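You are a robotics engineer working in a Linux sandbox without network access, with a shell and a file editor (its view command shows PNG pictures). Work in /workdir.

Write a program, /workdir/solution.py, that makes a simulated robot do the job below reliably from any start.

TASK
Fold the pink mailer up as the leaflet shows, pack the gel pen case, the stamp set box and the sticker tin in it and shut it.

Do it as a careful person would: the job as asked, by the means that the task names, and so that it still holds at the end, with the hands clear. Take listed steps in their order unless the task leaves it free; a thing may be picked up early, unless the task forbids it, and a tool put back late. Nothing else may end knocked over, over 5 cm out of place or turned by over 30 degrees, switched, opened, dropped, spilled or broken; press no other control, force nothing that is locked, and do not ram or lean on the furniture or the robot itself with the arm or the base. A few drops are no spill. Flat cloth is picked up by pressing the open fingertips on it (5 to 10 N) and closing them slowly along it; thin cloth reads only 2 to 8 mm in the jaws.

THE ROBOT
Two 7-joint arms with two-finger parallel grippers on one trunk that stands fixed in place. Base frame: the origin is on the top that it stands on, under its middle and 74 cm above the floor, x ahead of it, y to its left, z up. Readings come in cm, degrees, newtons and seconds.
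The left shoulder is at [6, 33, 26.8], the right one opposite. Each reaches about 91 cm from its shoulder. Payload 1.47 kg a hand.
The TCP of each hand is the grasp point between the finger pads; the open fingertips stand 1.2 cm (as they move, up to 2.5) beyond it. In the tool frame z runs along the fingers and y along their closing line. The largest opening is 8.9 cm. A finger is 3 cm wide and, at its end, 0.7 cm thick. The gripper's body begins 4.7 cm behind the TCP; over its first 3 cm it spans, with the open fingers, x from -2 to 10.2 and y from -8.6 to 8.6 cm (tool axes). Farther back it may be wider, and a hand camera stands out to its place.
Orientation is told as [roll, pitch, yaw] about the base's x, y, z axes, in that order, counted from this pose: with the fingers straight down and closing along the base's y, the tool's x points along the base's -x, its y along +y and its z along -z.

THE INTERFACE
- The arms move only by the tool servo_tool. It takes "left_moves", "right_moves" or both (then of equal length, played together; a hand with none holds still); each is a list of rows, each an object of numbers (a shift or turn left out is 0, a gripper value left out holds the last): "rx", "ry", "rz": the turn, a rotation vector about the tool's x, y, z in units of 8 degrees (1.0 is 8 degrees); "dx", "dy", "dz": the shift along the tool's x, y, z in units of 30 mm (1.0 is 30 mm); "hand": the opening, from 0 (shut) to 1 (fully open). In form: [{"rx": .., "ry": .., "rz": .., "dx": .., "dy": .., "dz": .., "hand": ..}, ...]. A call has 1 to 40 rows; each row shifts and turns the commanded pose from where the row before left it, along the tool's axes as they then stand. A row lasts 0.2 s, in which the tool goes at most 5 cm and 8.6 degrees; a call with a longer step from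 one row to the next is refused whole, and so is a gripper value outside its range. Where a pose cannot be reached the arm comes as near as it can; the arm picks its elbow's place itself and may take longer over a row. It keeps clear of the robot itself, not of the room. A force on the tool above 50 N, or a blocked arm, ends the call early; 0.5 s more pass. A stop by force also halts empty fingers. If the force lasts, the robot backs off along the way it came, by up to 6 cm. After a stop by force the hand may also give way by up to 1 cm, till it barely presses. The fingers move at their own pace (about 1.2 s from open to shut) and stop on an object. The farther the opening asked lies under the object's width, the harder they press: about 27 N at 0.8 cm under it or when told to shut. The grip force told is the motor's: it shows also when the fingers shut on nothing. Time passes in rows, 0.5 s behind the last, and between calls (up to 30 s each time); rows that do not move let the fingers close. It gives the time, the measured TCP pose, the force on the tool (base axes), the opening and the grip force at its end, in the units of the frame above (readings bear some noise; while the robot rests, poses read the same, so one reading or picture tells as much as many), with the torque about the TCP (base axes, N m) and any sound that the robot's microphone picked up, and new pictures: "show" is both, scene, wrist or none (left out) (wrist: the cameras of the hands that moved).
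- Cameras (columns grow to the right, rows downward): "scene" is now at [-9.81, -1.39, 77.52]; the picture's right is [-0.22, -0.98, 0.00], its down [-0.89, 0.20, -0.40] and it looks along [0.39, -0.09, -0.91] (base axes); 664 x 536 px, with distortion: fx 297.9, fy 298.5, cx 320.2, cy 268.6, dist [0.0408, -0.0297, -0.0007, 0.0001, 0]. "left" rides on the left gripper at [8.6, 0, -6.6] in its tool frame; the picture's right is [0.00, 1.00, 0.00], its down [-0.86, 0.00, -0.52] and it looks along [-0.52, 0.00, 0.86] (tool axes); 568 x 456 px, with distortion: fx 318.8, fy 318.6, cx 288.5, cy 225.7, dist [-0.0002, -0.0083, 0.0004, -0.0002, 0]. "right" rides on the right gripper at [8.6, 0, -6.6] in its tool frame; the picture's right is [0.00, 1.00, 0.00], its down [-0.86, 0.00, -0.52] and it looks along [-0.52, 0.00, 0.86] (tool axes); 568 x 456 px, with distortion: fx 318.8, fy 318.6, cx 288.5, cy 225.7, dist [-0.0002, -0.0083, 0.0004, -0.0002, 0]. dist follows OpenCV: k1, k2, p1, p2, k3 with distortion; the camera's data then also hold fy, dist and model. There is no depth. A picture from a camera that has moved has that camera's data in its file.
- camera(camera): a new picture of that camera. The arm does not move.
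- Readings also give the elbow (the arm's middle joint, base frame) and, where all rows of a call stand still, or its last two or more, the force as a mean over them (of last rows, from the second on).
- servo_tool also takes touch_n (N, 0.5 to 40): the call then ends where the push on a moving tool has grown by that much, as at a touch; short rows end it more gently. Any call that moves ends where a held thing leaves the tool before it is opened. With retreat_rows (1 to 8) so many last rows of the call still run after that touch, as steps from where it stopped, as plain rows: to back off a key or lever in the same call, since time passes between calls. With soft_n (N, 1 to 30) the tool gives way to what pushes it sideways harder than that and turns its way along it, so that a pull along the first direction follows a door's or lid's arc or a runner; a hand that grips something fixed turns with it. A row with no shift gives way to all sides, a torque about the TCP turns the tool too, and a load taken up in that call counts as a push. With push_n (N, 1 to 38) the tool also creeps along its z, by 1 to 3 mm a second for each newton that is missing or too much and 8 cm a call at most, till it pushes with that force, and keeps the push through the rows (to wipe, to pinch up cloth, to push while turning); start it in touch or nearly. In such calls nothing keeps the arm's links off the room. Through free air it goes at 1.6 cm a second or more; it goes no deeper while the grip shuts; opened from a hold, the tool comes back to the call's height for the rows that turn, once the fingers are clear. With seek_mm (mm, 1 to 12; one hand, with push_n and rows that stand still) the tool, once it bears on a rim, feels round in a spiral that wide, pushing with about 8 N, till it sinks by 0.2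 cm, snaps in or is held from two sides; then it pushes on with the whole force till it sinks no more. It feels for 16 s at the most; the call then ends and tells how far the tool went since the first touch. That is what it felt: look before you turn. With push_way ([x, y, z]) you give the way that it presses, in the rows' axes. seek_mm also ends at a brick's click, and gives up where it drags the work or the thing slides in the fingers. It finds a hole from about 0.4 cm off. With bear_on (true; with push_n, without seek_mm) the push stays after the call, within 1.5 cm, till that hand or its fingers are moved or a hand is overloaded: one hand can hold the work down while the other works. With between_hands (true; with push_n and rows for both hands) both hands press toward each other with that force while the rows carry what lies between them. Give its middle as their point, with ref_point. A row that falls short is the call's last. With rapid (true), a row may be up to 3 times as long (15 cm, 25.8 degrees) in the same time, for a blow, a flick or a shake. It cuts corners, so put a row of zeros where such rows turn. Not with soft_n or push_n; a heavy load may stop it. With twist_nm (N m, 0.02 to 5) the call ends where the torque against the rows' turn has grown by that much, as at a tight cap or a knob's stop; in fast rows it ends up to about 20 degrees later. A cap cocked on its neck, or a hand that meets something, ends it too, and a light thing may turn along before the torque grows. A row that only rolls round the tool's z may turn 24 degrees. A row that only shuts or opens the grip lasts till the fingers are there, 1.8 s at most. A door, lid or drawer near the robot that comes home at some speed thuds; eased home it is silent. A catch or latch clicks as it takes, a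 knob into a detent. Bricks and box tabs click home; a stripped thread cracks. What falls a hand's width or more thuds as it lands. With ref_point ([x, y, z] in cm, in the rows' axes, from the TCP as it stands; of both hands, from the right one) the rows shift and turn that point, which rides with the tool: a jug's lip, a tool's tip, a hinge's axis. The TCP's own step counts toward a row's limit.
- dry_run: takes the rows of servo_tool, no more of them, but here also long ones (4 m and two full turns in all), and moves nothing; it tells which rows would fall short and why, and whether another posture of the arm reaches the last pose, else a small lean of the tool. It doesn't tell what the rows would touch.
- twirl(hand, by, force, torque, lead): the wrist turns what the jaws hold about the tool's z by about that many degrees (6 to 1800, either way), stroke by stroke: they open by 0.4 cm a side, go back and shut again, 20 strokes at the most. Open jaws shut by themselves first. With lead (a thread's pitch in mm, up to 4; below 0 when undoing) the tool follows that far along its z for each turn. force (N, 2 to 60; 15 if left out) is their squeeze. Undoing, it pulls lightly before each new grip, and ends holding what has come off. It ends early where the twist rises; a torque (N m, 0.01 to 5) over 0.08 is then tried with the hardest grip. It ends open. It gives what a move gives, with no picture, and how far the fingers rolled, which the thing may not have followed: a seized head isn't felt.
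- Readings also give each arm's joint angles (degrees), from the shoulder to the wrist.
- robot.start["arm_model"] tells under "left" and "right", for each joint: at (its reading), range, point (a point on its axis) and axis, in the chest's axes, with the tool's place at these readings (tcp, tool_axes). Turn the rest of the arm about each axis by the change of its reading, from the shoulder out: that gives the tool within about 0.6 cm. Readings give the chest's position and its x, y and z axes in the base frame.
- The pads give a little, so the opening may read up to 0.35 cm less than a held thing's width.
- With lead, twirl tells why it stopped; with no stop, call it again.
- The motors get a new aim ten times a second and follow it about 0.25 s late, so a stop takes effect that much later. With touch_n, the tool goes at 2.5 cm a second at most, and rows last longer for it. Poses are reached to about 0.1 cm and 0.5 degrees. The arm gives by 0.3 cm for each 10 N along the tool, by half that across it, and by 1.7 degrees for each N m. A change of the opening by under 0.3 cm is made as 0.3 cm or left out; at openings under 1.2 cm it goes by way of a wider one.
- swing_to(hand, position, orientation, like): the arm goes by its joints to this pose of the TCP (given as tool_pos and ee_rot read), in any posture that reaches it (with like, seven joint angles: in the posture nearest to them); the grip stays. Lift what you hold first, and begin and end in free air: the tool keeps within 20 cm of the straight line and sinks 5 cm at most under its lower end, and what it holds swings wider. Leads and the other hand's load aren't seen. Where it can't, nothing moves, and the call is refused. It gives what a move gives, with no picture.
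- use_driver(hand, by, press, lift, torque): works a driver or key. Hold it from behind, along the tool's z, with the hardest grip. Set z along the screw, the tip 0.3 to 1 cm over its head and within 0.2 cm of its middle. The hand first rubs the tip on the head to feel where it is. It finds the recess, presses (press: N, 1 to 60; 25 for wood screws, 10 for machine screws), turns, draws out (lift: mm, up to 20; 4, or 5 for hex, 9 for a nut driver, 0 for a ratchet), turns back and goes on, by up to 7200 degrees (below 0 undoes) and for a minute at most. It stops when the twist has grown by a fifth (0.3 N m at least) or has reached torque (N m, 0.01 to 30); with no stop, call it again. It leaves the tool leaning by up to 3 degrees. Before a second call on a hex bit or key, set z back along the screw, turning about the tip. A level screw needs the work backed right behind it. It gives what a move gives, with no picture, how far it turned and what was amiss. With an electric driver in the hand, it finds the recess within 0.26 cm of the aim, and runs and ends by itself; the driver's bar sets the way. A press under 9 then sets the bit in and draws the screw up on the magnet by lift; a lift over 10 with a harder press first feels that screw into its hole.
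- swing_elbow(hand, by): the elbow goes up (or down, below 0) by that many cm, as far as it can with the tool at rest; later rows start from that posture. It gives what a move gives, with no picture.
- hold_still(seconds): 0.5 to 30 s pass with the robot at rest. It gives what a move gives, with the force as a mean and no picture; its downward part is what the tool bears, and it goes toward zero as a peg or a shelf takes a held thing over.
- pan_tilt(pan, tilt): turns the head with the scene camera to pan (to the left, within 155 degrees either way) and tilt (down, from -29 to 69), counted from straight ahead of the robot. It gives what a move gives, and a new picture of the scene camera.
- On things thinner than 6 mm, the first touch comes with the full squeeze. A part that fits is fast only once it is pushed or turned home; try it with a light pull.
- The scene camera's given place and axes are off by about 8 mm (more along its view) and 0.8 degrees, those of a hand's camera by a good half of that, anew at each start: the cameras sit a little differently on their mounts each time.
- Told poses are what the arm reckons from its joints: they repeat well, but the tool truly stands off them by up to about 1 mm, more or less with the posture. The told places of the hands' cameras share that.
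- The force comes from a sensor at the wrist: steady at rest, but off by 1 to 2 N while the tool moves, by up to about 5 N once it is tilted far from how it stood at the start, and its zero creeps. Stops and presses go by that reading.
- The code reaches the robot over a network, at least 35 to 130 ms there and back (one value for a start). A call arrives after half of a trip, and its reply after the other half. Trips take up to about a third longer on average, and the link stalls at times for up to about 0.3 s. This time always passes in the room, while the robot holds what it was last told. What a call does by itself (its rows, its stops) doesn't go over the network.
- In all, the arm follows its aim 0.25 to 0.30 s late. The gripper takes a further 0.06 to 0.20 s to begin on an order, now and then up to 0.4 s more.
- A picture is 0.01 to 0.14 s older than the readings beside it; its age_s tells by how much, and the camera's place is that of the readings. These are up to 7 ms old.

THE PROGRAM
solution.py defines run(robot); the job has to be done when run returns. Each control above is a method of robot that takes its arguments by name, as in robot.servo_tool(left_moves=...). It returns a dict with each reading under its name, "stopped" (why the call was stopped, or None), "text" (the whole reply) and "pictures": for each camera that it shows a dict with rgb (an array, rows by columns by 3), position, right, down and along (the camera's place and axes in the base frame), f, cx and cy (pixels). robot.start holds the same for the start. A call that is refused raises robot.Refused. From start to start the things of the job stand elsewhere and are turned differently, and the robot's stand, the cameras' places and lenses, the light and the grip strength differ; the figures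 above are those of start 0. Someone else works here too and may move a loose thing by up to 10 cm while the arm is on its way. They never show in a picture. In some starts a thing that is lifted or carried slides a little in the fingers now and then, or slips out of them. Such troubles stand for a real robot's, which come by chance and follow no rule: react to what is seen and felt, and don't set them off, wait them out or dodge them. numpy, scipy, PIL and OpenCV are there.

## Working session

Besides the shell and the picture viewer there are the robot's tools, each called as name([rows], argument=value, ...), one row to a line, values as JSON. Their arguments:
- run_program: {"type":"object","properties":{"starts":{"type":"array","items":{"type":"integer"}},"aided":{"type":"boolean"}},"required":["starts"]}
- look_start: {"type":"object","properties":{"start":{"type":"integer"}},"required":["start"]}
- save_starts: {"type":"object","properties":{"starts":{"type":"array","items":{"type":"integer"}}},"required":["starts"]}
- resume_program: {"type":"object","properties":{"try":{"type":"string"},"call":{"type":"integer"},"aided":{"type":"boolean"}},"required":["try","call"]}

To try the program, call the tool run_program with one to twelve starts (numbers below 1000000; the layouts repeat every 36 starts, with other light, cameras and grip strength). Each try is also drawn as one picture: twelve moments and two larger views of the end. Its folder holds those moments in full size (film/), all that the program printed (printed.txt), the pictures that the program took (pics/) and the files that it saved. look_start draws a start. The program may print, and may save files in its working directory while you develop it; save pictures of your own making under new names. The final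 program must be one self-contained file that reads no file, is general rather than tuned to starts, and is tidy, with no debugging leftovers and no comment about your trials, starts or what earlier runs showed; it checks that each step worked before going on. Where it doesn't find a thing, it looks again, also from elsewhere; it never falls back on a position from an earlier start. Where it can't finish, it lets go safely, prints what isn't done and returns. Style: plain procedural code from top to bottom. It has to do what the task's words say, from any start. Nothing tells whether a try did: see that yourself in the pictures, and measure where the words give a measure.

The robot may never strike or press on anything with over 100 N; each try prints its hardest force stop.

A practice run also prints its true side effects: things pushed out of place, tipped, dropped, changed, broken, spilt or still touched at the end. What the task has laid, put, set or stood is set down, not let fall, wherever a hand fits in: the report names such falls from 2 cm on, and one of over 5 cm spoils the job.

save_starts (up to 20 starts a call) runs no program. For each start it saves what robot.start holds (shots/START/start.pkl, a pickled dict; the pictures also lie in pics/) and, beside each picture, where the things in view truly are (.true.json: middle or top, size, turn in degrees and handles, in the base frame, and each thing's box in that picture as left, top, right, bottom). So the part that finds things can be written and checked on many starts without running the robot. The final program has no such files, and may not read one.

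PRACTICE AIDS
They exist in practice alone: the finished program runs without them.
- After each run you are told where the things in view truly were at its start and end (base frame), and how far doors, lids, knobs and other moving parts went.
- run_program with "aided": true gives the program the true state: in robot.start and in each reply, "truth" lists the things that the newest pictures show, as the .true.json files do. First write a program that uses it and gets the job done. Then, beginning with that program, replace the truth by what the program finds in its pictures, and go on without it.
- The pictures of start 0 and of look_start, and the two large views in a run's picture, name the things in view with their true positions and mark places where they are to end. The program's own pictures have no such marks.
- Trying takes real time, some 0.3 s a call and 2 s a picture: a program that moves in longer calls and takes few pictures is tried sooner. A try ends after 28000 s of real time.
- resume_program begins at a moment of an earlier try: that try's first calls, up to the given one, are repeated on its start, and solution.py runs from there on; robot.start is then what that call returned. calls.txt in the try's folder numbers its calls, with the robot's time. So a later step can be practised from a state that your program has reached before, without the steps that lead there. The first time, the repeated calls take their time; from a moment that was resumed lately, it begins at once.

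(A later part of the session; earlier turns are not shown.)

```bash
cd /workdir; for s in 551 361235 283331; do echo == $s; grep -v "look . ok 0.[89]" runs/121_start$s/log.txt | cut -c1-200 | sed -n '3,48p'; done
```

```text
== 551
[19s c9] == drag
[19s c9] lead left 131 [array([ 18., -17., -45.]), array([ 29., -24., -45.])] (np.float64(0.9), np.float64(0.0))
[40s c19] stopped: stopped in row 3 (left hand): the held thing left the tool; the commanded pose is now the measured one
[41s c21] lead right 11 [array([ 24., -21., -49.]), array([ 27., -22., -49.])] (np.float64(0.2), np.float64(0.6))
[51s c30] stopped: stopped in row 3 (left hand): the held thing left the tool; the commanded pose is now the measured one
[53s c32] lead right 3 [array([ 26., -21., -50.]), array([ 27., -23., -50.])] (np.float64(0.1), np.float64(0.6))
[64s c35] untwist right [  4. -63. -26. 162. -12.  68. -47.] [-24. -50.  -3. 130.  11.  93. -64.]
[75s c42] untwist left [-19.  33.  88. 105. -20.  69. -66.] [ 51.   7.   1.  82.  15.  90. -87.]
[84s c48] calibrated 4 0.94 {'left': array([-0.2,  0.1,  0.3, -0.5,  0.1, -0.2]), 'right': array([ 0. , -0.2,  1.3, -0.8, -0.4,  0.1])}
[84s c48] == raise_front right
[84s c48]   pin 3 6 4.0 -4.5
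[89s c49] untwist right [-54. -66.  58. 158.  52.  82. 105.] [-42. -46.  27. 120.  21. 105. 122.]
[103s c61] look r ok 0.78 moved(0.1 0.0 -0) | true (-0.4 0.1 z0.2 y1 t0)
[111s c68]   edge force 8.7 1.02
[112s c69] stopped: stopped in row 3 (right hand): the held thing left the tool; the commanded pose is now the measured one
[137s c78] untwist right [  43. -103.  -26.  147.  -31.  117.   77.] [-57. -58.  -2. 131.  14. 108.  -4.]
[142s c82] == drag
[142s c82] lead right 6 [array([ 25., -21., -50.]), array([ 30., -23., -50.])] (np.float64(0.3), np.float64(0.4))
[155s c90] stopped: stopped in row 5 (left hand): the held thing left the tool; the commanded pose is now the measured one
[157s c92] stopped: stopped in row 3 (left hand): the held thing left the tool; the commanded pose is now the measured one
[158s c94] lead right 1 [array([ 28., -23., -49.])] (np.float64(0.3), np.float64(0.4))
[177s c104] calibrated 4 0.95 {'left': array([-0.2,  0. ,  0.3, -0.5,  0.1, -0.1]), 'right': array([-0.2, -0.1,  1.1, -0.7, -0.1,  0.2])}
[177s c104] == raise_front right
[177s c104]   pin 3 18 1.0 -4.5
[183s c105] untwist right [-63. -62.  62. 153.  54.  80. 100.] [-38. -39.  26. 117.  18. 101. 125.]
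[197s c118] look r ok 0.79 moved(0.1 -0.0 -0) front=-0 | true (-0.6 -0.0 z0.2 y0 t0) front=1
[205s c125]   edge force 7.0 1.05
[216s c130] plan tuck 2 [array([ 31., -23., -43.])] (np.float64(0.3), np.float64(15.4))
[222s c131]   tilt 0.0
[223s c132] == raise_back right
[225s c135]   pin back 0
[241s c144]   tip 110 0.24 [ 0.  1. 11.] [ 13. -76.  35. 176.  38.  64. 148.]
[243s c146]   tip 120 0.24 [-2.  0. 10.] [ 23. -74.  32. 177.  33.  61. 157.]
[245s c148]   tip 130 0.24 [-2.  1.  8.] [ 34. -70.  28. 179.  25.  55. 168.]
[246s c149] short: right 2.8 [ 34.6 -70.1  27.9 179.   25.7  55.  168.4] ["can: row 1 (row 1: the arm would meet the robot's body; short by 0.9 cm and 0.0 degrees)"]
[251s c151]   seated -0.0 [-1.  2.  4.]
[252s c153] look l ok 0.63 moved(0.2 -0.4 -0) back=63 | true (-0.3 -0.2 z0.3 y-1 t6) front=96 back=57
[252s c153] plan inner 34 [array([ 30.,  24., -13.])] (np.float64(8.0), np.float64(10.6))
[257s c155] look l ok 0.60 moved(0.0 0.0 0) back=63 | true (-0.3 -0.2 z0.3 y-1 t6) front=96 back=57
[257s c155] == take_front left
[276s c164]   tilt 0.0
[291s c167] == take_front right
[307s c176] untwist left [ 52. -36. -66. 128.  -8.  78. -17.] [-25. -12.  -1. 102.  20. 106. -37.]
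[313s c180] look l ok 0.69 moved(0.3 -0.4 -0) back=62 | true (-0.0 0.1 z0.2 y-0 t0) back=62 rbe=7
[313s c180] == fold_ears left
[332s c187] look l ok 0.75 moved(0.1 -0.0 0) back=60 | true (-0.2 0.1 z0.2 y-1 t0) back=60 rbe=7
== 361235
[19s c9] == drag
[19s c9] lead left 106 [array([ 17., -15., -45.]), array([ 28., -24., -45.])] (np.float64(0.9), np.float64(0.0))
[40s c19] stopped: stopped in row 3 (left hand): the held thing left the tool; the commanded pose is now the measured one
[42s c21] lead right 40 [array([ 23., -22., -50.]), array([ 29., -22., -50.])] (np.float64(0.4), np.float64(0.3))
[51s c29] stopped: stopped in row 3 (left hand): the held thing left the tool; the commanded pose is now the measured one
[53s c31] lead right 1 [array([ 27., -22., -50.])] (np.float64(0.4), np.float64(0.3))
[63s c34] untwist right [  4. -59. -26. 161. -11.  66. -48.] [-23. -48.  -3. 129.  11.  92. -64.]
[74s c41] untwist left [-20.  32.  86. 104. -19.  70. -69.] [ 49.   8.   1.  80.  15.  91. -89.]
[83s c47] calibrated 4 0.94 {'left': array([-0.2, -0.2,  0.2, -0.1, -0.1, -0. ]), 'right': array([ 0.3, -0.5,  1. , -0.1,  0.3, -0. ])}
[83s c47] == raise_front right
[83s c47]   pin 3 16 1.0 -4.5
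[89s c48] untwist right [-53. -57.  57. 155.  49.  75. 108.] [-40. -43.  28. 118.  20. 103. 124.]
[96s c53] look r ok 0.75 moved(0.2 -0.2 -0) | true (-0.3 0.1 z0.2 y0 t0)
[108s c65]   on table False
[111s c68]   edge force 9.6 1.55
[123s c73] plan tuck 3 [array([ 32., -23., -44.])] (np.float64(0.5), np.float64(18.3))
[128s c74]   tilt 0.0
[129s c75] == raise_back right
[132s c78]   pin back 0
[148s c88]   tip 110 0.24 [ 0. -0. 10.] [ 12. -76.  37. 175.  40.  64. 147.]
[150s c90]   tip 120 0.24 [1. 1. 9.] [ 22. -73.  35. 176.  35.  60. 157.]
[152s c92]   tip 130 0.24 [-1.  0.  8.] [ 33. -68.  30. 178.  27.  54. 168.]
[153s c93] short: right 2.7 [ 33.6 -68.1  30.1 178.2  27.4  53.3 168.6] ["can: row 1 (row 1: the arm would meet the robot's body; short by 0.7 cm and 0.0 degrees)"]
[158s c95]   seated -0.0 [-1. -2.  4.]
[159s c97] look l ok 0.55 moved(-0.0 -0.3 -1) back=64 | true (-0.2 -0.1 z0.3 y-0 t6) front=95 back=56
[159s c97] plan inner 34 [array([30., 25., -9.])] (np.float64(9.0), np.float64(7.4))
[164s c99] look l ok 0.57 moved(0.0 -0.0 -0) back=64 | true (-0.2 -0.1 z0.3 y-0 t6) front=95 back=56
[164s c99] == take_front left
[182s c108]   tilt 0.0
[196s c111] == take_front right
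[213s c120] stopped: stopped in row 11 (left hand): the arm was blocked (forearm on something outside); the commanded pose is now the measured one
[215s c121] untwist left [ 60. -31. -64. 115. -13.  82.  -8.] [-20.  -8.  -0.  97.  13.  98. -29.]
[220s c125] == fold_ears left
[239s c132] == take_front left
[255s c142] == fold_ears right
[279s c150] == take_ears right
[295s c164]   pressed 12 6 0.02 0.95
[296s c165] == bend_lid_back left
[325s c190]   pressed 4 16 0.09 0.63
[347s c217]   pressed 4 28 0.29 0.62
[369s c244]   pressed 4 28 0.32 0.61
[371s c247] TROUBLE anew the walls do not come upright
[371s c247] == take_anew right
[380s c254] == take_front right
[392s c260] plan inner 2 [array([ 31.,  28., -10.])] (np.float64(0.2), np.float64(0.8))
[396s c261]   tilt 0.0
== 283331
[19s c9] == drag
[19s c9] lead left 128 [array([ 17., -16., -45.]), array([ 28., -24., -45.])] (np.float64(0.9), np.float64(0.1))
[40s c18] stopped: stopped in row 13 (left hand): the held thing left the tool; the commanded pose is now the measured one
[44s c21] lead right 34 [array([ 23., -22., -50.]), array([ 28., -22., -50.])] (np.float64(0.3), np.float64(0.6))
[55s c30] lead right 2 [array([ 26., -21., -50.])] (np.float64(0.3), np.float64(0.6))
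[67s c33] untwist right [  4. -61. -25. 162. -11.  68. -47.] [-23. -49.  -3. 130.  11.  93. -64.]
[78s c40] untwist left [-21.  33.  89. 106. -20.  70. -68.] [ 50.   7.   1.  82.  15.  91. -89.]
[87s c46] calibrated 4 0.94 {'left': array([ 0.1, -0.8,  0.3,  0.1,  0.1, -0. ]), 'right': array([ 0. , -0.6,  0.7, -0.5,  0.3,  0.1])}
[87s c46] == raise_front right
[87s c46]   pin 3 15 1.0 -4.5
[93s c47] untwist right [-53. -60.  58. 156.  50.  77. 108.] [-41. -43.  28. 118.  21. 103. 125.]
[113s c64]   on table False
[116s c67]   edge force 12.9 1.59
[123s c69] stopped: stopped in row 13 (left hand): the force on the tool passed its limit at 50 N (the readings are from after the stop); the commanded pose is now the measured one
[134s c74] untwist right [-15. -74. -20. 152.  -6.  93.  28.] [-52. -58.  -2. 132.  14. 106.   1.]
[138s c78] == drag
[138s c78] lead right 29 [array([ 26., -19., -59.]), array([ 29., -19., -59.])] (np.float64(0.4), np.float64(3.3))
[153s c88] stopped: stopped in row 3 (left hand): the held thing left the tool; the commanded pose is now the measured one
[154s c90] lead right 4 [array([ 27., -19., -58.]), array([ 29., -19., -58.])] (np.float64(0.2), np.float64(2.5))
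[164s c93] untwist right [ -7. -65. -13. 165.  -2.  68. -46.] [-21. -54.  -2. 133.  10.  93. -53.]
[179s c103] calibrated 4 0.96 {'left': array([ 0.2, -0.7,  0.2,  0.2, -0.1, -0.1]), 'right': array([ 0. , -0.6,  0.5, -0.6,  0.4,  0.2])}
[179s c103] == raise_front right
[179s c103]   pin 3 6 4.0 -4.5
[184s c104] untwist right [-54. -65.  59. 156.  54.  82. 114.] [-51. -49.  32. 118.  26. 108. 126.]
[205s c123]   on table False
[209s c126]   edge force 6.5 1.6
[216s c128] short: right 1.4 [-10.  -30.6  31.8 175.3  60.2  38.1 117.8] ["can: row 13 (row 13: the arm would meet the robot's body; short by 0.7 cm and 3.0 degrees)"]
[226s c134] == drag
[226s c134] lead right 14 [array([ 26., -16., -61.]), array([ 28., -19., -61.])] (np.float64(0.5), np.float64(6.5))
[243s c144] stopped: stopped in row 3 (left hand): the held thing left the tool; the commanded pose is now the measured one
[244s c146] lead right 9 [array([ 27., -18., -62.])] (np.float64(0.0), np.float64(9.2))
[254s c149] untwist right [ 22. -82. -32. 166. -28.  79. -13.] [-20. -58.  -2. 134.  10.  94. -47.]
[270s c159] calibrated 4 0.95 {'left': array([ 0.2, -0.8,  0.2,  0.1, -0.1,  0.1]), 'right': array([-0. , -0.6,  0.4, -0.7,  0.4,  0.4])}
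[270s c159] == raise_front right
[270s c159]   pin 4 6 9.0 -4.5
[275s c160] untwist right [-53. -67.  59. 157.  54.  83. 119.] [-57. -54.  33. 118.  30. 111. 126.]
[297s c179]   edge force 0.6 0.96
[305s c181] short: right 1.4 [ 30.7 -31.1 -16.4 180.9  23.7  21.5 147.7] ["can: row 13 (row 13: the arm would meet the robot's body; short by 0.7 cm and 3.0 degrees)"]
[316s c187] == drag
[316s c187] lead right 40 [array([ 26., -15., -65.]), array([ 28., -17., -65.])] (np.float64(1.1), np.float64(20.5))
[322s c190] untwist right [ 80. -75.   1. 162. -12.  85.  56.] [ 73. -63.   3. 135.  -9.  98.  48.]
[336s c200] calibrated 4 0.89 {'left': array([ 0.2, -0.8,  0.2,  0. , -0.1,  0.1]), 'right': array([ 0.1, -0.5,  0.4, -0.5,  0.3,  0.3])}
[336s c200] == raise_front right
[336s c200]   pin 4 6 41.0 -4.5
[341s c201] untwist right [ 10. -37.  10. 163.  11.  54. 168.] [-64. -63.  34. 118.  36. 119. 126.]
[364s c220]   edge force 1.0 0.96
```

```bash
cd /workdir; ls; diff -rq src src_bak_1520; wc -l src/*; cp old/solution_120.py solution.py
```

```text
dev
old
pics
runs
shots
solution.py
src
src_bak_1010
src_bak_1135
src_bak_1300
src_bak_1450
src_bak_1520
start0
v
Files src/b_arm.py and src_bak_1520/b_arm.py differ
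Files src/f_plan.py and src_bak_1520/f_plan.py differ
Files src/g_steps.py and src_bak_1520/g_steps.py differ
  249 src/a_core.py
  203 src/b_arm.py
   49 src/c_blank.py
  265 src/d_sight.py
  148 src/e_ways.py
  227 src/f_plan.py
  888 src/g_steps.py
 2029 total
```

```bash
cd /workdir; cat src_bak_1520/g_steps.py
```

```text
# ---------------------------------------------------------------- finding things

def in_place(hand, way):
    return placed(STATE['box'], sided(hand, way))


def follow(hand, way, step=3.0, swivel=8.0):
    way = in_place(hand, way)
    if not move(hand, way, step, swivel) and pose_gap(measured(hand), way[-1][0]) > 1.5:
        raise Trouble(f'the {hand} hand could not go its way')


def lay_down(hand, G):
    """Lowers the mailer onto the table, which it meets early if it has slid in the fingers."""
    move(hand, in_place(hand, [(G, 0.0)]), 0.5, 3.0, touch_n=14)


def go_to(hand, way, height=0.0):
    """Brings a hand through free air to a waypoint by the mailer."""
    if not travel(hand, eased(hand, in_place(hand, way)[0]), height):
        raise Trouble(f'the {hand} hand could not get to its place')


def raised(waypoint, height):
    return shift(z=height) @ waypoint[0], waypoint[1]


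def survey():
    """Looks over the table from above until the blank and the things to pack are found."""
    move_hands({hand: [(aim(hand)[0], 0.0)] for hand in HANDS})
    pictures, fits = [], {name: (0.0, None) for name in ITEMS}
    for x, y, z, lean, enough in ((38, 36, 45, 15, 2.0), (46, 36, 45, 38, 0.42), (36, 20, 32, 15, 0.42), (30, 58, 45, 15, 0.38), (52, 20, 45, 30, 0.3)):
        for hand in HANDS:
            waypoint = sided(hand, [fingers_at([x, y, z], tool_axes(Z * cos(lean) - X * sin(lean), X))])[0]
            if len(pictures) < 2 and swing(hand, waypoint) or travel(hand, waypoint):
                pictures.append(take_picture(hand))
                for name in ITEMS:
                    fits[name] = max(fits[name], find_item(pictures[-1], name, MAP_CORNER, MAP_SIZE, 0.4), key=lambda fit: fit[0])
        note('survey', [round(float(fit), 2) for fit, _ in fits.values()])
        B = find_blank(pictures) if all(fit > enough for fit, _ in fits.values()) else None
        if B is not None:
            STATE['items'] = {name: I for name, (_, I) in fits.items()}
            STATE['box'] = fit_mailer(pictures, B, {})[0]
            map_room(pictures[:4], STATE['box'])
            return
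    raise Trouble('the blank or one of the things to pack is not to be seen')


def look(hand, loose=(), picture=None):
    """Updates the mailer's pose and its loose creases from a hand's camera. Tells whether it was seen well."""
    picture = picture or take_picture(hand)
    B, folds, rough = STATE['box'], STATE['folds'], not STATE['mount'][hand].any()
    fits = [fit_mailer([picture], B, folds, loose, rough)]
    if fits[0][3] < 0.75:
        guesses = [(B, dict(folds, **{name: folds.get(name, 0) + change})) for name in loose[:1] for change in (-45, -30, -15, 15, 30)]
        fits += [fit_mailer([picture], *guess, loose, rough) for guess in guesses + [(search_mailer(picture, B, folds), folds)]]
    B, folds, _, share = max(fits, key=lambda fit: fit[3] + 0.1 * (fit is fits[0]))
    STATE['share'] = share  # dev
    seen = share > (0.5 if pose_gap(B, STATE['box']) < 3 else 0.6)
    if seen:
        STATE['box'], STATE['folds'] = B, folds
    return seen


def look_flat(hand, picture=None):
    """Looks at the blank, whose front wall may have kept a bend."""
    return look(hand, tuple(STATE['folds']), picture)


def sticks_out(picture, angles):
    """Whether a picture shows pink where the mailer would reach with some creases at these angles, but should not.
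    Parts of the picture with other things behind them do not count."""
    wanted, other = (silhouette(picture, STATE['box'], dict(STATE['folds'], **changes)) for changes in ({}, angles))
    for z in (0, 2, 4):
        for pixel in project(picture, plane(MAP_CORNER, MAP_SIZE, 1.0, z)[STATE['room']['tall'] < 1]):
            cv2.circle(wanted, tuple(int(c) for c in pixel), 5, 1, -1)
    region = (other > 0) & (cv2.dilate(wanted, np.ones((11, 11))) == 0) & (picture['free'] > 0)
    note('  sticks out', region.sum(), np.sum(picture['pink'][region] > 0.2))
    return np.sum(picture['pink'][region] > 0.2) > 0.35 * max(region.sum(), 200)


def within_reach(hand, views):
    """Those views of the mailer that an arm can reach, in the base frame."""
    views = [eased(hand, view) for view in in_place(hand, views)]
    return [view for view in views if leeway(hand, np.eye(4)[None], [view])[0] > -1]


def check(hand, loose=()):
    """Looks at the mailer from the side, and from above if that shows too little."""
    for view in within_reach(hand, LOOKOUTS):
        if travel(hand, view):
            untwist(hand)
            if look(hand, loose):
                return
    raise Trouble('the mailer is not to be seen as it should be')


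def calibrate(lead):
    """Views the flat blank from two sides with each camera, to learn where it lies and how the cameras sit."""
    for _ in range(3):
        pictures, poses = [], []
        for hand in (lead, OTHER[lead]):
            for view in within_reach(hand, LOOKOUTS)[:1]:
                travel(hand, view)
        for hand in (lead, OTHER[lead]):
            for view in within_reach(hand, OVERLOOKS)[:1] + within_reach(hand, LOOKOUTS)[:1]:
                if travel(hand, view):
                    untwist(hand)
                    picture = take_picture(hand)
                    if look_flat(hand, picture):
                        pictures.append(picture)
                        poses.append(STATE['box'])
        if len(poses) > 1 and max(pose_gap(B, poses[-1]) for B in poses) < 2.5:
            B, _, mounts, share = fit_mailer(pictures, STATE['box'], STATE['folds'], calibrate=True)
            note('calibrated', len(pictures), round(share, 2), {h: m.round(1) for h, m in mounts.items()})
            if share > 0.7:
                STATE['box'], STATE['mount'] = B, mounts
                return
    raise Trouble('the blank is not to be seen well enough')


# ---------------------------------------------------------------- folding the tray

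def set_folds(**angles):
    STATE['folds'].update({name.replace('_', ' '): angle for name, angle in angles.items()})


def feel_down(hand, push, depth, step):
    """Lowers a hand step by step, by a depth at most, until it bears on something with this force."""
    zero = force(hand)[2]
    for _ in range(int(depth / step)):
        nudge(hand, -step * Z)
        if force(hand)[2] - zero > push:
            return


def drag(limit):
    """Where the flat blank lies so near or so far that the arms' unease is over a limit, drags it by its floor for as long
    as that helps. Gives the hand that is to lead."""
    last = np.inf
    for _ in range(6):
        before = STATE['box']
        cost, lead = min((starting_unease(hand, before[None])[0], hand) for hand in HANDS)
        hand, spot = max(((hand, spot) for hand in HANDS for spot in ON_FLOOR), key=lambda choice: dragging_leeway(*choice))
        path = plan_drag(hand, spot)[:7] if limit < cost < last else []
        note('lead', lead, round(cost), [np.round([*B[:2, 3], yaw_of(B)]) for B in [STATE['box']] + path[-1:]], STATE.get('planned'))
        if len(path) < 2:
            break
        park(OTHER[hand])
        go_to(hand, [raised(spot, 20)])
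        if look_flat(hand) and pose_gap(before, STATE['box']) < 3:
            follow(hand, [raised(spot, 0.6)])
            press_down(hand, 11)
            G = inverse(before) @ aim(hand)[0]
            move(hand, [(B @ G, spot[1]) for B in path], 1.5)
            nudge(hand, 20 * Z)
            STATE['box'], limit, last = path[len(path) * 2 // 3], 3, cost
        if not look_flat(hand):
            check(hand, tuple(STATE['folds']))
    return lead


def push_edge(hand, steps):
    """Pushes a finger towards the front wall's edge, by steps (inward, down). Tells whether it has met the edge."""
    zero = force(hand)
    for inward, down in steps:
        nudge(hand, STATE['box'][:3, :3] @ [-inward, 0, -down], 0.2)
    note('  edge force', round((force(hand) - zero) @ STATE['box'][:3, 0], 1), measured(hand)[2, 3].round(2))
    return (force(hand) - zero) @ STATE['box'][:3, 0] > 4


def lift_front(hand, y):
    """Raises the front wall by friction on its edge, gets a finger under it and pinches it. Tells whether it is held."""
    follow(hand, [pad(13.0, y, 1.0, 3), pad(12.9, y, 0.25, 3)])
    zero = torque(hand)
    feel_down(hand, 2.5, 0.5, 0.12)
    touching, met = aim(hand), False
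    # Where the front finger has come down beyond the table's edge, the rear one touches first.
    # The front one then goes in level with the table's top, and lower only if the wall hangs lower.
    if (torque(hand) - zero) @ STATE['box'][:3, 1] > 0.04:
        note('  on table', False)
        nudge(hand, (lag(hand) + 0.2) * Z)
        met = push_edge(hand, ((1.0, 0), (0.35, 0)))
        if not met:
            move(hand, [raised(touching, 0.5), touching], 0.4)
    if not met:
        push_edge(hand, ((1.0, 0.25), (0.35, 0.1)))
    arc = [pad(HALF_DEPTH + WALL * cos(a) - 0.9, y, (WALL - 0.5) * sin(a) - 0.25, 3) for a in (4, 10, 20, 30, 42)]
    for way, step in ((arc, 0.5), ([pad(13.5, y, 4, 3)] + lifting_way(y)[:-2], 3.0), (lifting_way(y)[-2:], 0.5)):
        if not move(hand, in_place(hand, way), step):
            return False
    return 0.15 < grip(hand, 0) < 0.6


def raise_front(lead, attempt):
    """One hand pins the floor while the other raises the front wall. Later attempts pin it in other ways."""
    helper, before = OTHER[lead], STATE['box']
    costs = lifting_unease(lead, before[None])[:, 0]
    good = [k for k in np.argsort(costs) if costs[k] < costs.min() + 10]
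    spot, y = lifting_choices()[good[attempt // 2 % len(good)]]
    note('  pin', good[attempt // 2 % len(good)], len(good), costs.min().round(), y)
    go_to(lead, [pad(13.4, y + 4, 13, 3)])
    untwist(lead)
    go_to(helper, [raised(spot, 8)])
    if look_flat(lead) and pose_gap(before, STATE['box']) < 2:
        pinned = move(helper, in_place(helper, [raised(spot, 0.4)]), 2.0) and press_down(helper, 33, 0.035)
        held = pinned and look_flat(lead) and lift_front(lead, y)
        nudge(helper, 11 * Z)
        if held:
            set_folds(front=LIFTED)
            STATE['pinch'] = min(y + 5, 4)
            return True
        grip(lead, FULL)
        nudge(lead, 9 * Z)
        set_folds(front=15)
    go_to(helper, LOOKOUT)
    check(lead, tuple(STATE['folds']))
    return False


def holding(hand, least=0.15):
    if opening(hand) < least:
        raise Trouble(f'the mailer has slipped from the {hand} hand')


def slide(lead, lying):
    """Slides the mailer by its front wall to a good place for the next stage; the other hand goes along above it.
    A side wall that is to pass over the items' board is tilted up meanwhile."""
    helper = OTHER[lead]
    path = plan_slide(lead, lying)
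    note('plan', lying[-1], len(path), [np.round([*B[:2, 3], yaw_of(B)]) for B in path[-1:]], STATE['planned'])
    if path:
        go_to(helper, LOOKOUT)
        G, points = inverse(STATE['box']) @ aim(lead)[0], lying_points(lying)
        over = points[room('low', carried(np.array(path), points)).min(0) < 0.5]
        side = np.sign(over[:, 1].sum()) * (lying == WALLED)
        tilt = shift(z=0.4 * abs(side)) @ about([0, -side * HALF_WIDTH, 0], X, 3.5 * side)
        note('  tilt', side)
        poses = [B @ tilt for B in [STATE['box']] + path] + path[-1:] if side else path
        move_hands({lead: [(B @ G, 0.0) for B in poses], helper: [eased(helper, placed(B, sided(helper, LOOKOUT))[0]) for B in poses]}, 2.2, 6.0)
        STATE['box'] = measured(lead) @ inverse(G)
        STATE['box'] = flat_pose(*STATE['box'][:2, 3], yaw_of(STATE['box']))
        holding(lead)
    return bool(path)


def own_grip(hand):
    """The pose that a hand holds in the mailer's frame, as the left hand's."""
    return sided(hand, [(inverse(STATE['box']) @ aim(hand)[0], 0.0)])[0][0]


def pin_back(hand):
    """Pins the back wall in the first way that the arm can reach. Gives that waypoint."""
    for k in np.argsort(tipping_unease(OTHER[hand], STATE['box'][None])[:, 0]):
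        spot = tipping_choices()[k]
        way = in_place(hand, [raised(spot, height) for height in (12, 3, 0.4)])
        note('  pin back', k)
        if travel(hand, eased(hand, way[0])) and move(hand, way[1:]) and press_down(hand, 15):
            return spot
        nudge(hand, max(14 - measured(hand)[2, 3], 0) * Z)
        go_to(hand, LOOKOUT)
    raise Trouble('the back wall could not be pinned')


def tip_floor(lead):
    """Tips the floor over the pinned back wall, so far that the crease keeps most of a right angle, and lays it down again."""
    helper, G, zero = OTHER[lead], own_grip(lead), force(lead)[2]
    spot = pin_back(helper)
    follow(lead, [(tipped(a) @ G, 0.0) for a in np.linspace(0, 105, 12)[1:]])
    # Once the helper has gone, only the pressure on the floor keeps the back wall from sliding.
    sunk = 0.0
    while sunk < 0.7 and force(lead)[2] - zero < 11:
        sunk += 0.12
        nudge(lead, -0.12 * Z)
    move(helper, in_place(helper, retreat(spot)))
    clear = travel(helper, eased(helper, in_place(helper, pokes([(4, 21, 24)], 25))[0]))
    for angles in ((110, 115), (120, 125), (130, 134, 138)):
        note('  tip', angles[0], round(sunk, 2), force(lead).round())
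        way = in_place(lead, [(shift(z=-sunk * (138 - a) / 33) @ tipped(a) @ G, 0.0) for a in angles])
        if not (clear and move(lead, way)) or force(lead)[2] - zero > 30:
            break
    else:
        wait(10)
    follow(lead, [(tipped(a) @ G, 0.0) for a in np.linspace(angles[0], 8, 13)[1:]])
    lay_down(lead, G)
    # The pressure may have pushed the wall deeper into the fingers, which leaves the floor's front edge in the air.
    if force(lead)[2] - zero < 3 and room('table', apply(STATE['box'], [HALF_DEPTH, 0, 0])) > -2.5:
        feel_down(lead, 4, 1.5, 0.25)
        nudge(lead, (lag(lead) + 0.05) * Z)
    note('  seated', round(own_grip(lead)[2, 3] - G[2, 3], 2), force(lead).round())


def raise_back(lead):
    helper = OTHER[lead]
    follow(lead, [(about([HALF_DEPTH, 0, CARD / 2], Y, STATE['folds']['front'] - 90) @ own_grip(lead), 0.0)], 1.0, 4.0)
    set_folds(front=90)
    check(helper)
    for _ in range(3):
        tip_floor(lead)
        set_folds(back=66)
        holding(lead)
        check(helper, ('back',))
        if STATE['folds']['back'] > 57:
            return
    raise Trouble('the back wall does not stay up')


def fold_ears(hand):
    """Folds the two ears on one side in, far enough to spring back to a right angle."""
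    if hand + ' back ear' in STATE['folds']:
        return
    back = STATE['folds']['back']
    for way in (TO_FRONT_EAR + ear_way(1, 90, 3), TO_BACK_EAR + ear_way(-1, min(back + 3, 90), np.interp(back, [68, 86], [1.5, 1.8]))):
        follow(hand, way)
        holding(OTHER[hand])
        wait(3)
    follow(hand, FROM_BACK_EAR)
    set_folds(**{hand + ' front ear': 92, hand + ' back ear': 92})


def check_back(hand):
    check(hand, ('back', 'lid') if 'lid' in STATE['folds'] else ('back',))
< truncated lines 323-506 >
...raddle(0, 9.25, 10, 3)])
    check(lead, ('lid',))
    roll_side(lead)


def fold_tray():
    """Folds the blank into an open tray. Gives the hand that has led."""
    for attempt in range(6):
        lead = drag(3 if attempt else 12)
        calibrate(lead)
        if raise_front(lead, attempt):
            break
    else:
        raise Trouble('the front wall could not be raised')
    for attempt in range(5):
        try:
            if attempt:
                take_anew(lead)
            fold_walls(lead)
            break
        except Trouble as why:
            note('TROUBLE anew', why)
            if attempt == 4:
                raise
    set_folds(front=89, back=89)
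    check(lead, ('lid',))
    let_go(OTHER[lead])
    STATE['pinch'] = 4.0
    if plan_slide(lead, FORMED):
        take_front(lead, 4)
        slide(lead, FORMED)
        let_go(lead)
        check(OTHER[lead], ('lid',))
    return lead


# ---------------------------------------------------------------- packing

OVER_RIM, OVER_LID = 10.0, 29.0


def lid_gap(way, load):
    """How far a hand keeps from the lid on a way, with a load of this length in its fingers."""
    points = rim_points(STATE['box'], STATE['folds'])[:, 0]
    points = points[points[:, 2] > RIM + 1]
    gaps = []
    for T, width in way:
        balls = np.vstack([hand_balls(width), [(x * max(load / 2 - 1.5, 0), 0, 1.5, 2.8 * bool(load)) for x in (-1, 0, 1)]])
        gaps.append(np.min(np.linalg.norm(apply(T, balls[:, :3])[:, None] - points, axis=-1) - balls[:, 3:]))
    return min(gaps)


def cross(hand, waypoint, load=0.0):
    """Takes a hand to a waypoint, by the side of the mailer or else over its lid."""
    here, B = aim(hand), STATE['box']
    ends = apply(inverse(B), [here[0][:3, 3], waypoint[0][:3, 3]])
    inner = np.argmin(np.linalg.norm(ends[:, :2], axis=1))
    T, width = (here, waypoint)[inner]
    asides = [[eased(hand, (B @ shift(x, y * np.sign(ends[1 - inner, 1])) @ inverse(B) @ T, width))] for x, y in ((1, 20), (3, 27))]
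    for stops in [[]] + asides:
        way = sum((round_shoulder(hand, a, b) for a, b in zip([here] + stops, stops + [waypoint])), [])
        rows = split_into_rows({hand: way}, 2.0, 10.0)[hand]
        clear = lid_gap(rows, load) > min(3.0, lid_gap([here, waypoint], load) - 0.5)
        if clear and stretch(hand, np.array([T for T, _ in rows])).min() > UPRIGHT_SHORTEST:
            note('  cross low', len(stops), round(lid_gap(rows, load), 1))
            if move(hand, way, 3.5, 8.4, carrying=bool(load)) or STATE['reply']['stopped']:
                return not STATE['reply']['stopped']
            break
    note('  cross high')
    return travel(hand, waypoint, OVER_LID, 3.5, bool(load))


def park(hand):
    """Puts a hand out to its side, where it leaves the table to the other one."""
    waypoint = sided(hand, [fingers_at([38, 66, 32], tool_axes(Z, X))])[0]
    if pose_gap(aim(hand)[0], waypoint[0]) > 1 and not travel(hand, waypoint, OVER_LID):
        raise Trouble(f'the {hand} hand could not get out of the way')


def spot_item(picture, name, reach=14.0):
    """Updates an item's pose from a picture, if it shows near its last place. Gives how far off it was, or None."""
    last = STATE['items'][name]
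    margin, base = reach + 9, last[2, 3]
    fit, I = find_item(picture, name, last[:2, 3] - margin, (2 * margin,) * 2, 0.3, base)
    if fit > 0.3:
        fit, I = find_item(picture, name, I[:2, 3] - 10, (20, 20), 0.1, base, yaw_of(I) + np.arange(-6, 7))
    STATE['fit'] = fit  # dev
    if fit < 0.45:
        note('  item not seen', round(fit, 2))
        return None
    STATE['items'][name] = I = I @ flat_pose(0, 0, 180 * (last[:3, 0] @ I[:3, 0] < 0))
    check_item(name, I, pose_gap(last, I))  # dev
    return pose_gap(last, I)


def rate_grasps(name, level):
    """For each hand and each grasp on an item, the room that the arm has, there and in the tray."""
    I, target, rooms = STATE['items'][name], STATE['box'] @ flat_pose(0, 0, 90, level), {}
    by_lid = [np.inf if inside(name) else lid_gap([(shift(z=z) @ I @ G @ shift(z=-2), 7.0) for z in (0, 6, 13)], 0) for G in GRASPS]
    for hand in HANDS:
        taking = np.minimum(grasp_leeway(hand, I[None])[:, 0], 2 * np.array(by_lid))
        putting = grasp_leeway(hand, np.array([target, target @ flat_pose(0, 0, 180)])).max(1)
        rooms.update({(hand, k): min(a, b) + 0.01 * (a + b) - 0.6 * (k // 2) for k, (a, b) in enumerate(zip(taking, putting))})
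    return rooms


def free_spot(name, wide, wanted):
    """How far along an item from the wanted place the open fingers miss the other items; and the side away from those."""
    length, width, _ = ITEMS[name][0]
    spots = np.array(sorted(np.linspace(-1, 1, 121) * (length / 2 + 0.7), key=lambda spot: abs(spot - wanted)))
    fingers = [(x, s * y, 0) for x in np.linspace(-1.5, 1.5, 7) for y in (width / 2, wide / 2 + 0.7) for s in (1, -1)]
    gaps, away = np.full(len(spots), 0.35), 0.0
    for other, I in STATE['items'].items():
        if other != name and not inside(other):
            T = inverse(I) @ STATE['items'][name]
            gap = (np.abs(apply(T, spots[:, None, None] * X + fingers)[..., :2]) - np.array(ITEMS[other][0][:2]) / 2).max(2).min(1)
            away = -np.sign(inverse(T)[1, 3]) if gap[0] < gaps[0] else away
            gaps = np.minimum(gaps, gap)
    return spots[np.argmax(gaps)] - wanted, away


def spot_items(hand, name):
    """Updates the poses of an item and of those that lie near it. Gives how far off its own was, or None."""
    picture = take_picture(hand)
    for other, I in list(STATE['items'].items()):
        if other != name and not inside(other) and np.linalg.norm((I - STATE['items'][name])[:2, 3]) < 20:
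            spot_item(picture, other)
    return spot_item(picture, name)


def pick(hand, name, G):
    """Looks at an item on the way down to it, grips it and lifts it. Gives the hand's pose in its frame, or None.
    An item that lies against another is only drawn aside by its end."""
    width = ITEMS[name][0][1]
    wide, along = width + (1.0 if inside(name) else 2.2), 0.0

    def over(height, gap=wide):
        T = STATE['items'][name] @ shift(along) @ G
        return eased(hand, fingers_at(T[:3, 3] + height * Z, T[:3, :3], gap))

    if not cross(hand, over(13)):
        return None
    off = spot_items(hand, name)
    if off is None:
        seek_item(hand, name)
    if off is None or off > 4 or not move(hand, [over(4)]):
        return None
    off = spot_items(hand, name)
    along, away = free_spot(name, wide, G[0, 3])
    note('  free spot', round(along, 1), away)
    if off is not None and off < 3 and move(hand, [over(3), over(2)]):
        # In the tray, the hand gets all the way down past the walls only as it closes.
        if move(hand, [over(0.6 * inside(name))], 1.0) and lag(hand) < 0.5:
            move(hand, [over(lag(hand) + 0.1 if lag(hand) > 0.1 else 0.1 * inside(name), width)], 0.5)
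            if abs(grip(hand, 0) - width) < 0.45:
                held = inverse(STATE['items'][name]) @ aim(hand)[0]
                if abs(along) > 1.5:
                    nudge(hand, 2.2 * away * STATE['items'][name][:3, 1] + 0.1 * Z, 0.6)
                    STATE['items'][name] = STATE['items'][name] @ shift(y=2.2 * away)
                elif nudge(hand, (OVER_RIM - STATE['items'][name][2, 3]) * Z, 2.0, carrying=True):
                    return held
    note('  pick failed', force(hand).round())
    grip(hand, wide)
    nudge(hand, 10 * Z)
    return None


def seek_item(hand, name):
    """Looks for an item from higher up, round its last place and then over the whole table."""
    last = STATE['items'][name]
    for x, y in (last[:2, 3], (34, 25 * SIDE[hand]), (40, 0), (25, 55 * SIDE[hand])):
        if travel(hand, eased(hand, fingers_at([x + 5, y, 36], tool_axes(Z, X))), OVER_LID):
            fit, I = find_item(take_picture(hand), name, MAP_CORNER, MAP_SIZE, 0.4, 0.0)
            if fit > 0.36:
                STATE['items'][name] = I
                return
    raise Trouble(f'the {name} is not to be seen')


def inside(name):
    x, y, _ = apply(inverse(STATE['box']), STATE['items'][name][:3, 3])
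    return abs(x) < HALF_DEPTH - 1.5 and abs(y) < HALF_WIDTH - 3


def packed(name):
    """Whether an item lies in the tray, clear of where the lid's wings and its tuck flap will go."""
    x, y, _ = np.abs(apply(inverse(STATE['box']) @ STATE['items'][name], [(*p, 0) for p in oblong(*ITEMS[name][0][:2])])).T
    return x.max() < 4.4 and y.max() < 7.2


def put(hand, name, held, level):
    """Carries an item to the tray, sets it down and looks at the two. The deeper the hand goes, the farther it keeps from the lid."""
    length, width, _ = ITEMS[name][0]

    def over(height, aside=0.0):
        return eased(hand, (shift(z=height) @ there @ held @ shift(aside), aim(hand)[1]))

    for _ in range(3):
        places = [STATE['box'] @ flat_pose(1.2 - 0.3 * level, 0, yaw, level) for yaw in (90, -90)]
        there = max(places, key=lambda F: leeway(hand, F[None], [(held, 0)])[0])
        down = cross(hand, over(OVER_RIM - level), length + 2 * abs(held[0, 3])) and move(hand, [over(2.5)], 2.0, carrying=True, touch_n=12)
        down = down and move(hand, [over(0.25)], 1.0, carrying=True)
        note('  put', down, opening(hand), force(hand).round())
        if down or opening(hand) < width - 0.6 or 'left the tool' in (STATE['reply']['stopped'] or ''):
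            break
        nudge(hand, (OVER_LID - measured(hand)[2, 3]) * Z, carrying=True)
        look(hand, ('lid',))
    else:
        raise Trouble(f'the {name} does not go into the tray')
    STATE['items'][name] = flat_pose(*(measured(hand) @ inverse(held))[:2, 3], yaw_of(there), level * down)
    grip(hand, width + 0.8)
    nudge(hand, max(12 - measured(hand)[2, 3], 3) * Z)
    cross(hand, over(19, 3))
    picture = take_picture(hand)
    if not look(hand, (), picture):
        check(hand, ('lid',))
    if spot_item(picture, name) is None:
        seek_item(hand, name)
    note('  in box', np.round([*(inverse(STATE['box']) @ STATE['items'][name])[:2, 3], yaw_of(inverse(STATE['box']) @ STATE['items'][name]) % 180], 1))


def pack_item(name, level):
    """Picks an item and puts it into the tray until it lies there well. A grasp that fails loses favour."""
    failed = []
    for _ in range(8):
        before = STATE['items'][name]
        rooms = rate_grasps(name, level)
        hand, k = max(rooms, key=lambda choice: rooms[choice] - 1.5 * failed.count(choice))
        note('  with', hand, k, round(rooms[hand, k], 1))
        park(OTHER[hand])
        untwist(hand)
        held = pick(hand, name, GRASPS[k])
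        if held is not None:
            put(hand, name, held, level)
        elif pose_gap(before, STATE['items'][name]) < 2:
            failed.append((hand, k))
            park(hand)
        if packed(name):
            return
    raise Trouble(f'the {name} could not be packed')


def pack():
    level = CARD
    for name in ITEMS:
        pack_item(name, level)
        level += ITEMS[name][0][2]


# ---------------------------------------------------------------- shutting

def fold_wing(hand):
    for _ in range(3):
        check(hand, ('lid',))
        sweep, out = wing_way(STATE['folds']['lid'])
        follow(hand, sweep)
        wait(4)
        follow(hand, out + pokes([(0, 21, 17)], 42) + WING_VIEW)
        set_folds(**{hand + ' wing': 97})
        if not sticks_out(take_picture(hand), {hand + ' wing': 25}):
            return
    raise Trouble(f'the {hand} wing of the lid does not stay folded')


def hold_by_rim(hand, push):
    untwist(hand)
    go_to(hand, [on_rim(13, 12)])
    grip(hand, FULL)
    follow(hand, [on_rim(9.1, 9), on_rim(9.1, 7.7)])
    if not press_down(hand, push):
        raise Trouble('the tray could not be held down')


def pressing(hand):
    return force(hand)[2] > 9


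def tuck_flap(hand):
    """Pushes the lid down, bends its flap and leads that behind the front wall. Tells whether the tray has stayed in place."""
    start = STATE['folds']['lid']
    follow(hand, behind_lid(start))
    follow(hand, edges([lid_spot(a, 9.5) for a in (*np.arange(start, 80, 15), 80, 89)], 6, 1, 0), 2.0)
    wait(6)
    follow(hand, edges([lid_spot(84, 9.5)], 6, 1, 0) + edges([(8.9, 8.0)]) + TUCK_BEND[:-2], 1.0)
    if pressing(OTHER[hand]):
        follow(hand, TUCK_BEND[-2:], 1.0)
        wait(2)
    follow(hand, TUCK_ROUND, 2.0)
    if pressing(OTHER[hand]):
        follow(hand, TUCK_IN, 1.0)
        follow(hand, edges([(7, 8), (7, 14)]))
    return pressing(OTHER[hand])


def press_lid(hand):
    """Presses the lid home and tells whether it stays there."""
    follow(hand, edges([(4, 15)], 2, 1, 0))
    follow(hand, LID_HOME, 1.0)
    wait(6)
    nudge(hand, 8 * Z)
    set_folds(lid=90, tuck=90)
    follow(hand, LID_VIEW)
    picture = take_picture(hand)
    return look(hand, (), picture) and not any(sticks_out(picture, angles) for angles in ({'lid': 55, 'tuck': 50}, {'lid': 74}))


def shut(lead):
    helper = OTHER[lead]
    for hand in HANDS:
        go_to(hand, LOOKOUT, 24)
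    check(lead, ('lid',))
    take_front(lead, 2)
    fold_wing(helper)
    hold_by_rim(helper, 26)
    let_go(lead)
    fold_wing(lead)
    loose = ('lid',)
    for _ in range(4):
        follow(helper, [on_rim(9.6, 9), on_rim(13, 12)])
        check(lead, loose)
        hold_by_rim(helper, 33)
        try:
            if (STATE['folds'].get('tuck', 0) > 80 or tuck_flap(lead)) and press_lid(lead):
                return
        except Trouble:
            note('TROUBLE caught')
            nudge(lead, 8 * Z)
        set_folds(lid=55, tuck=40)
        loose = ('tuck', 'lid')
    raise Trouble('the lid does not stay shut')


def stand_clear():
    """Sets down what a hand still carries, lets go and raises both hands."""
    for hand in HANDS:
        take_measured_aim(hand)
        if aim(hand)[1] == 0 and opening(hand) > 3:
            nudge(hand, -measured(hand)[2, 3] * Z, 1.0, touch_n=6)
        if aim(hand)[1] == 0 and opening(hand) > 0.15:
            grip(hand, min(opening(hand) + 2.5, FULL))
    for hand in HANDS:
        nudge(hand, max(24 - measured(hand)[2, 3], 0) * Z)


def begin(robot):
    STATE.update(robot=robot, reply=robot.start, clicks=0, folds={}, items={}, pinch=4.0,
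                 mount={hand: np.zeros(6) for hand in HANDS}, room={'table': np.zeros(MAP_SIZE)})
    STATE['aim'] = {hand: (measured(hand), opening(hand)) for hand in HANDS}
    load_arms(robot.start)


def run(robot):
    begin(robot)
    to_do = ['folding the mailer', 'packing it', 'shutting it']
    try:
        survey()
        lead = fold_tray()
        to_do.pop(0)
        pack()
        to_do.pop(0)
        shut(lead)
        print('Done: the mailer is folded, packed and shut.')
    except (Trouble, robot.Refused) as why:
        note('TROUBLE', why)
        print(f'Not done: {", ".join(to_do)}; {why}.')
    stand_clear()
```

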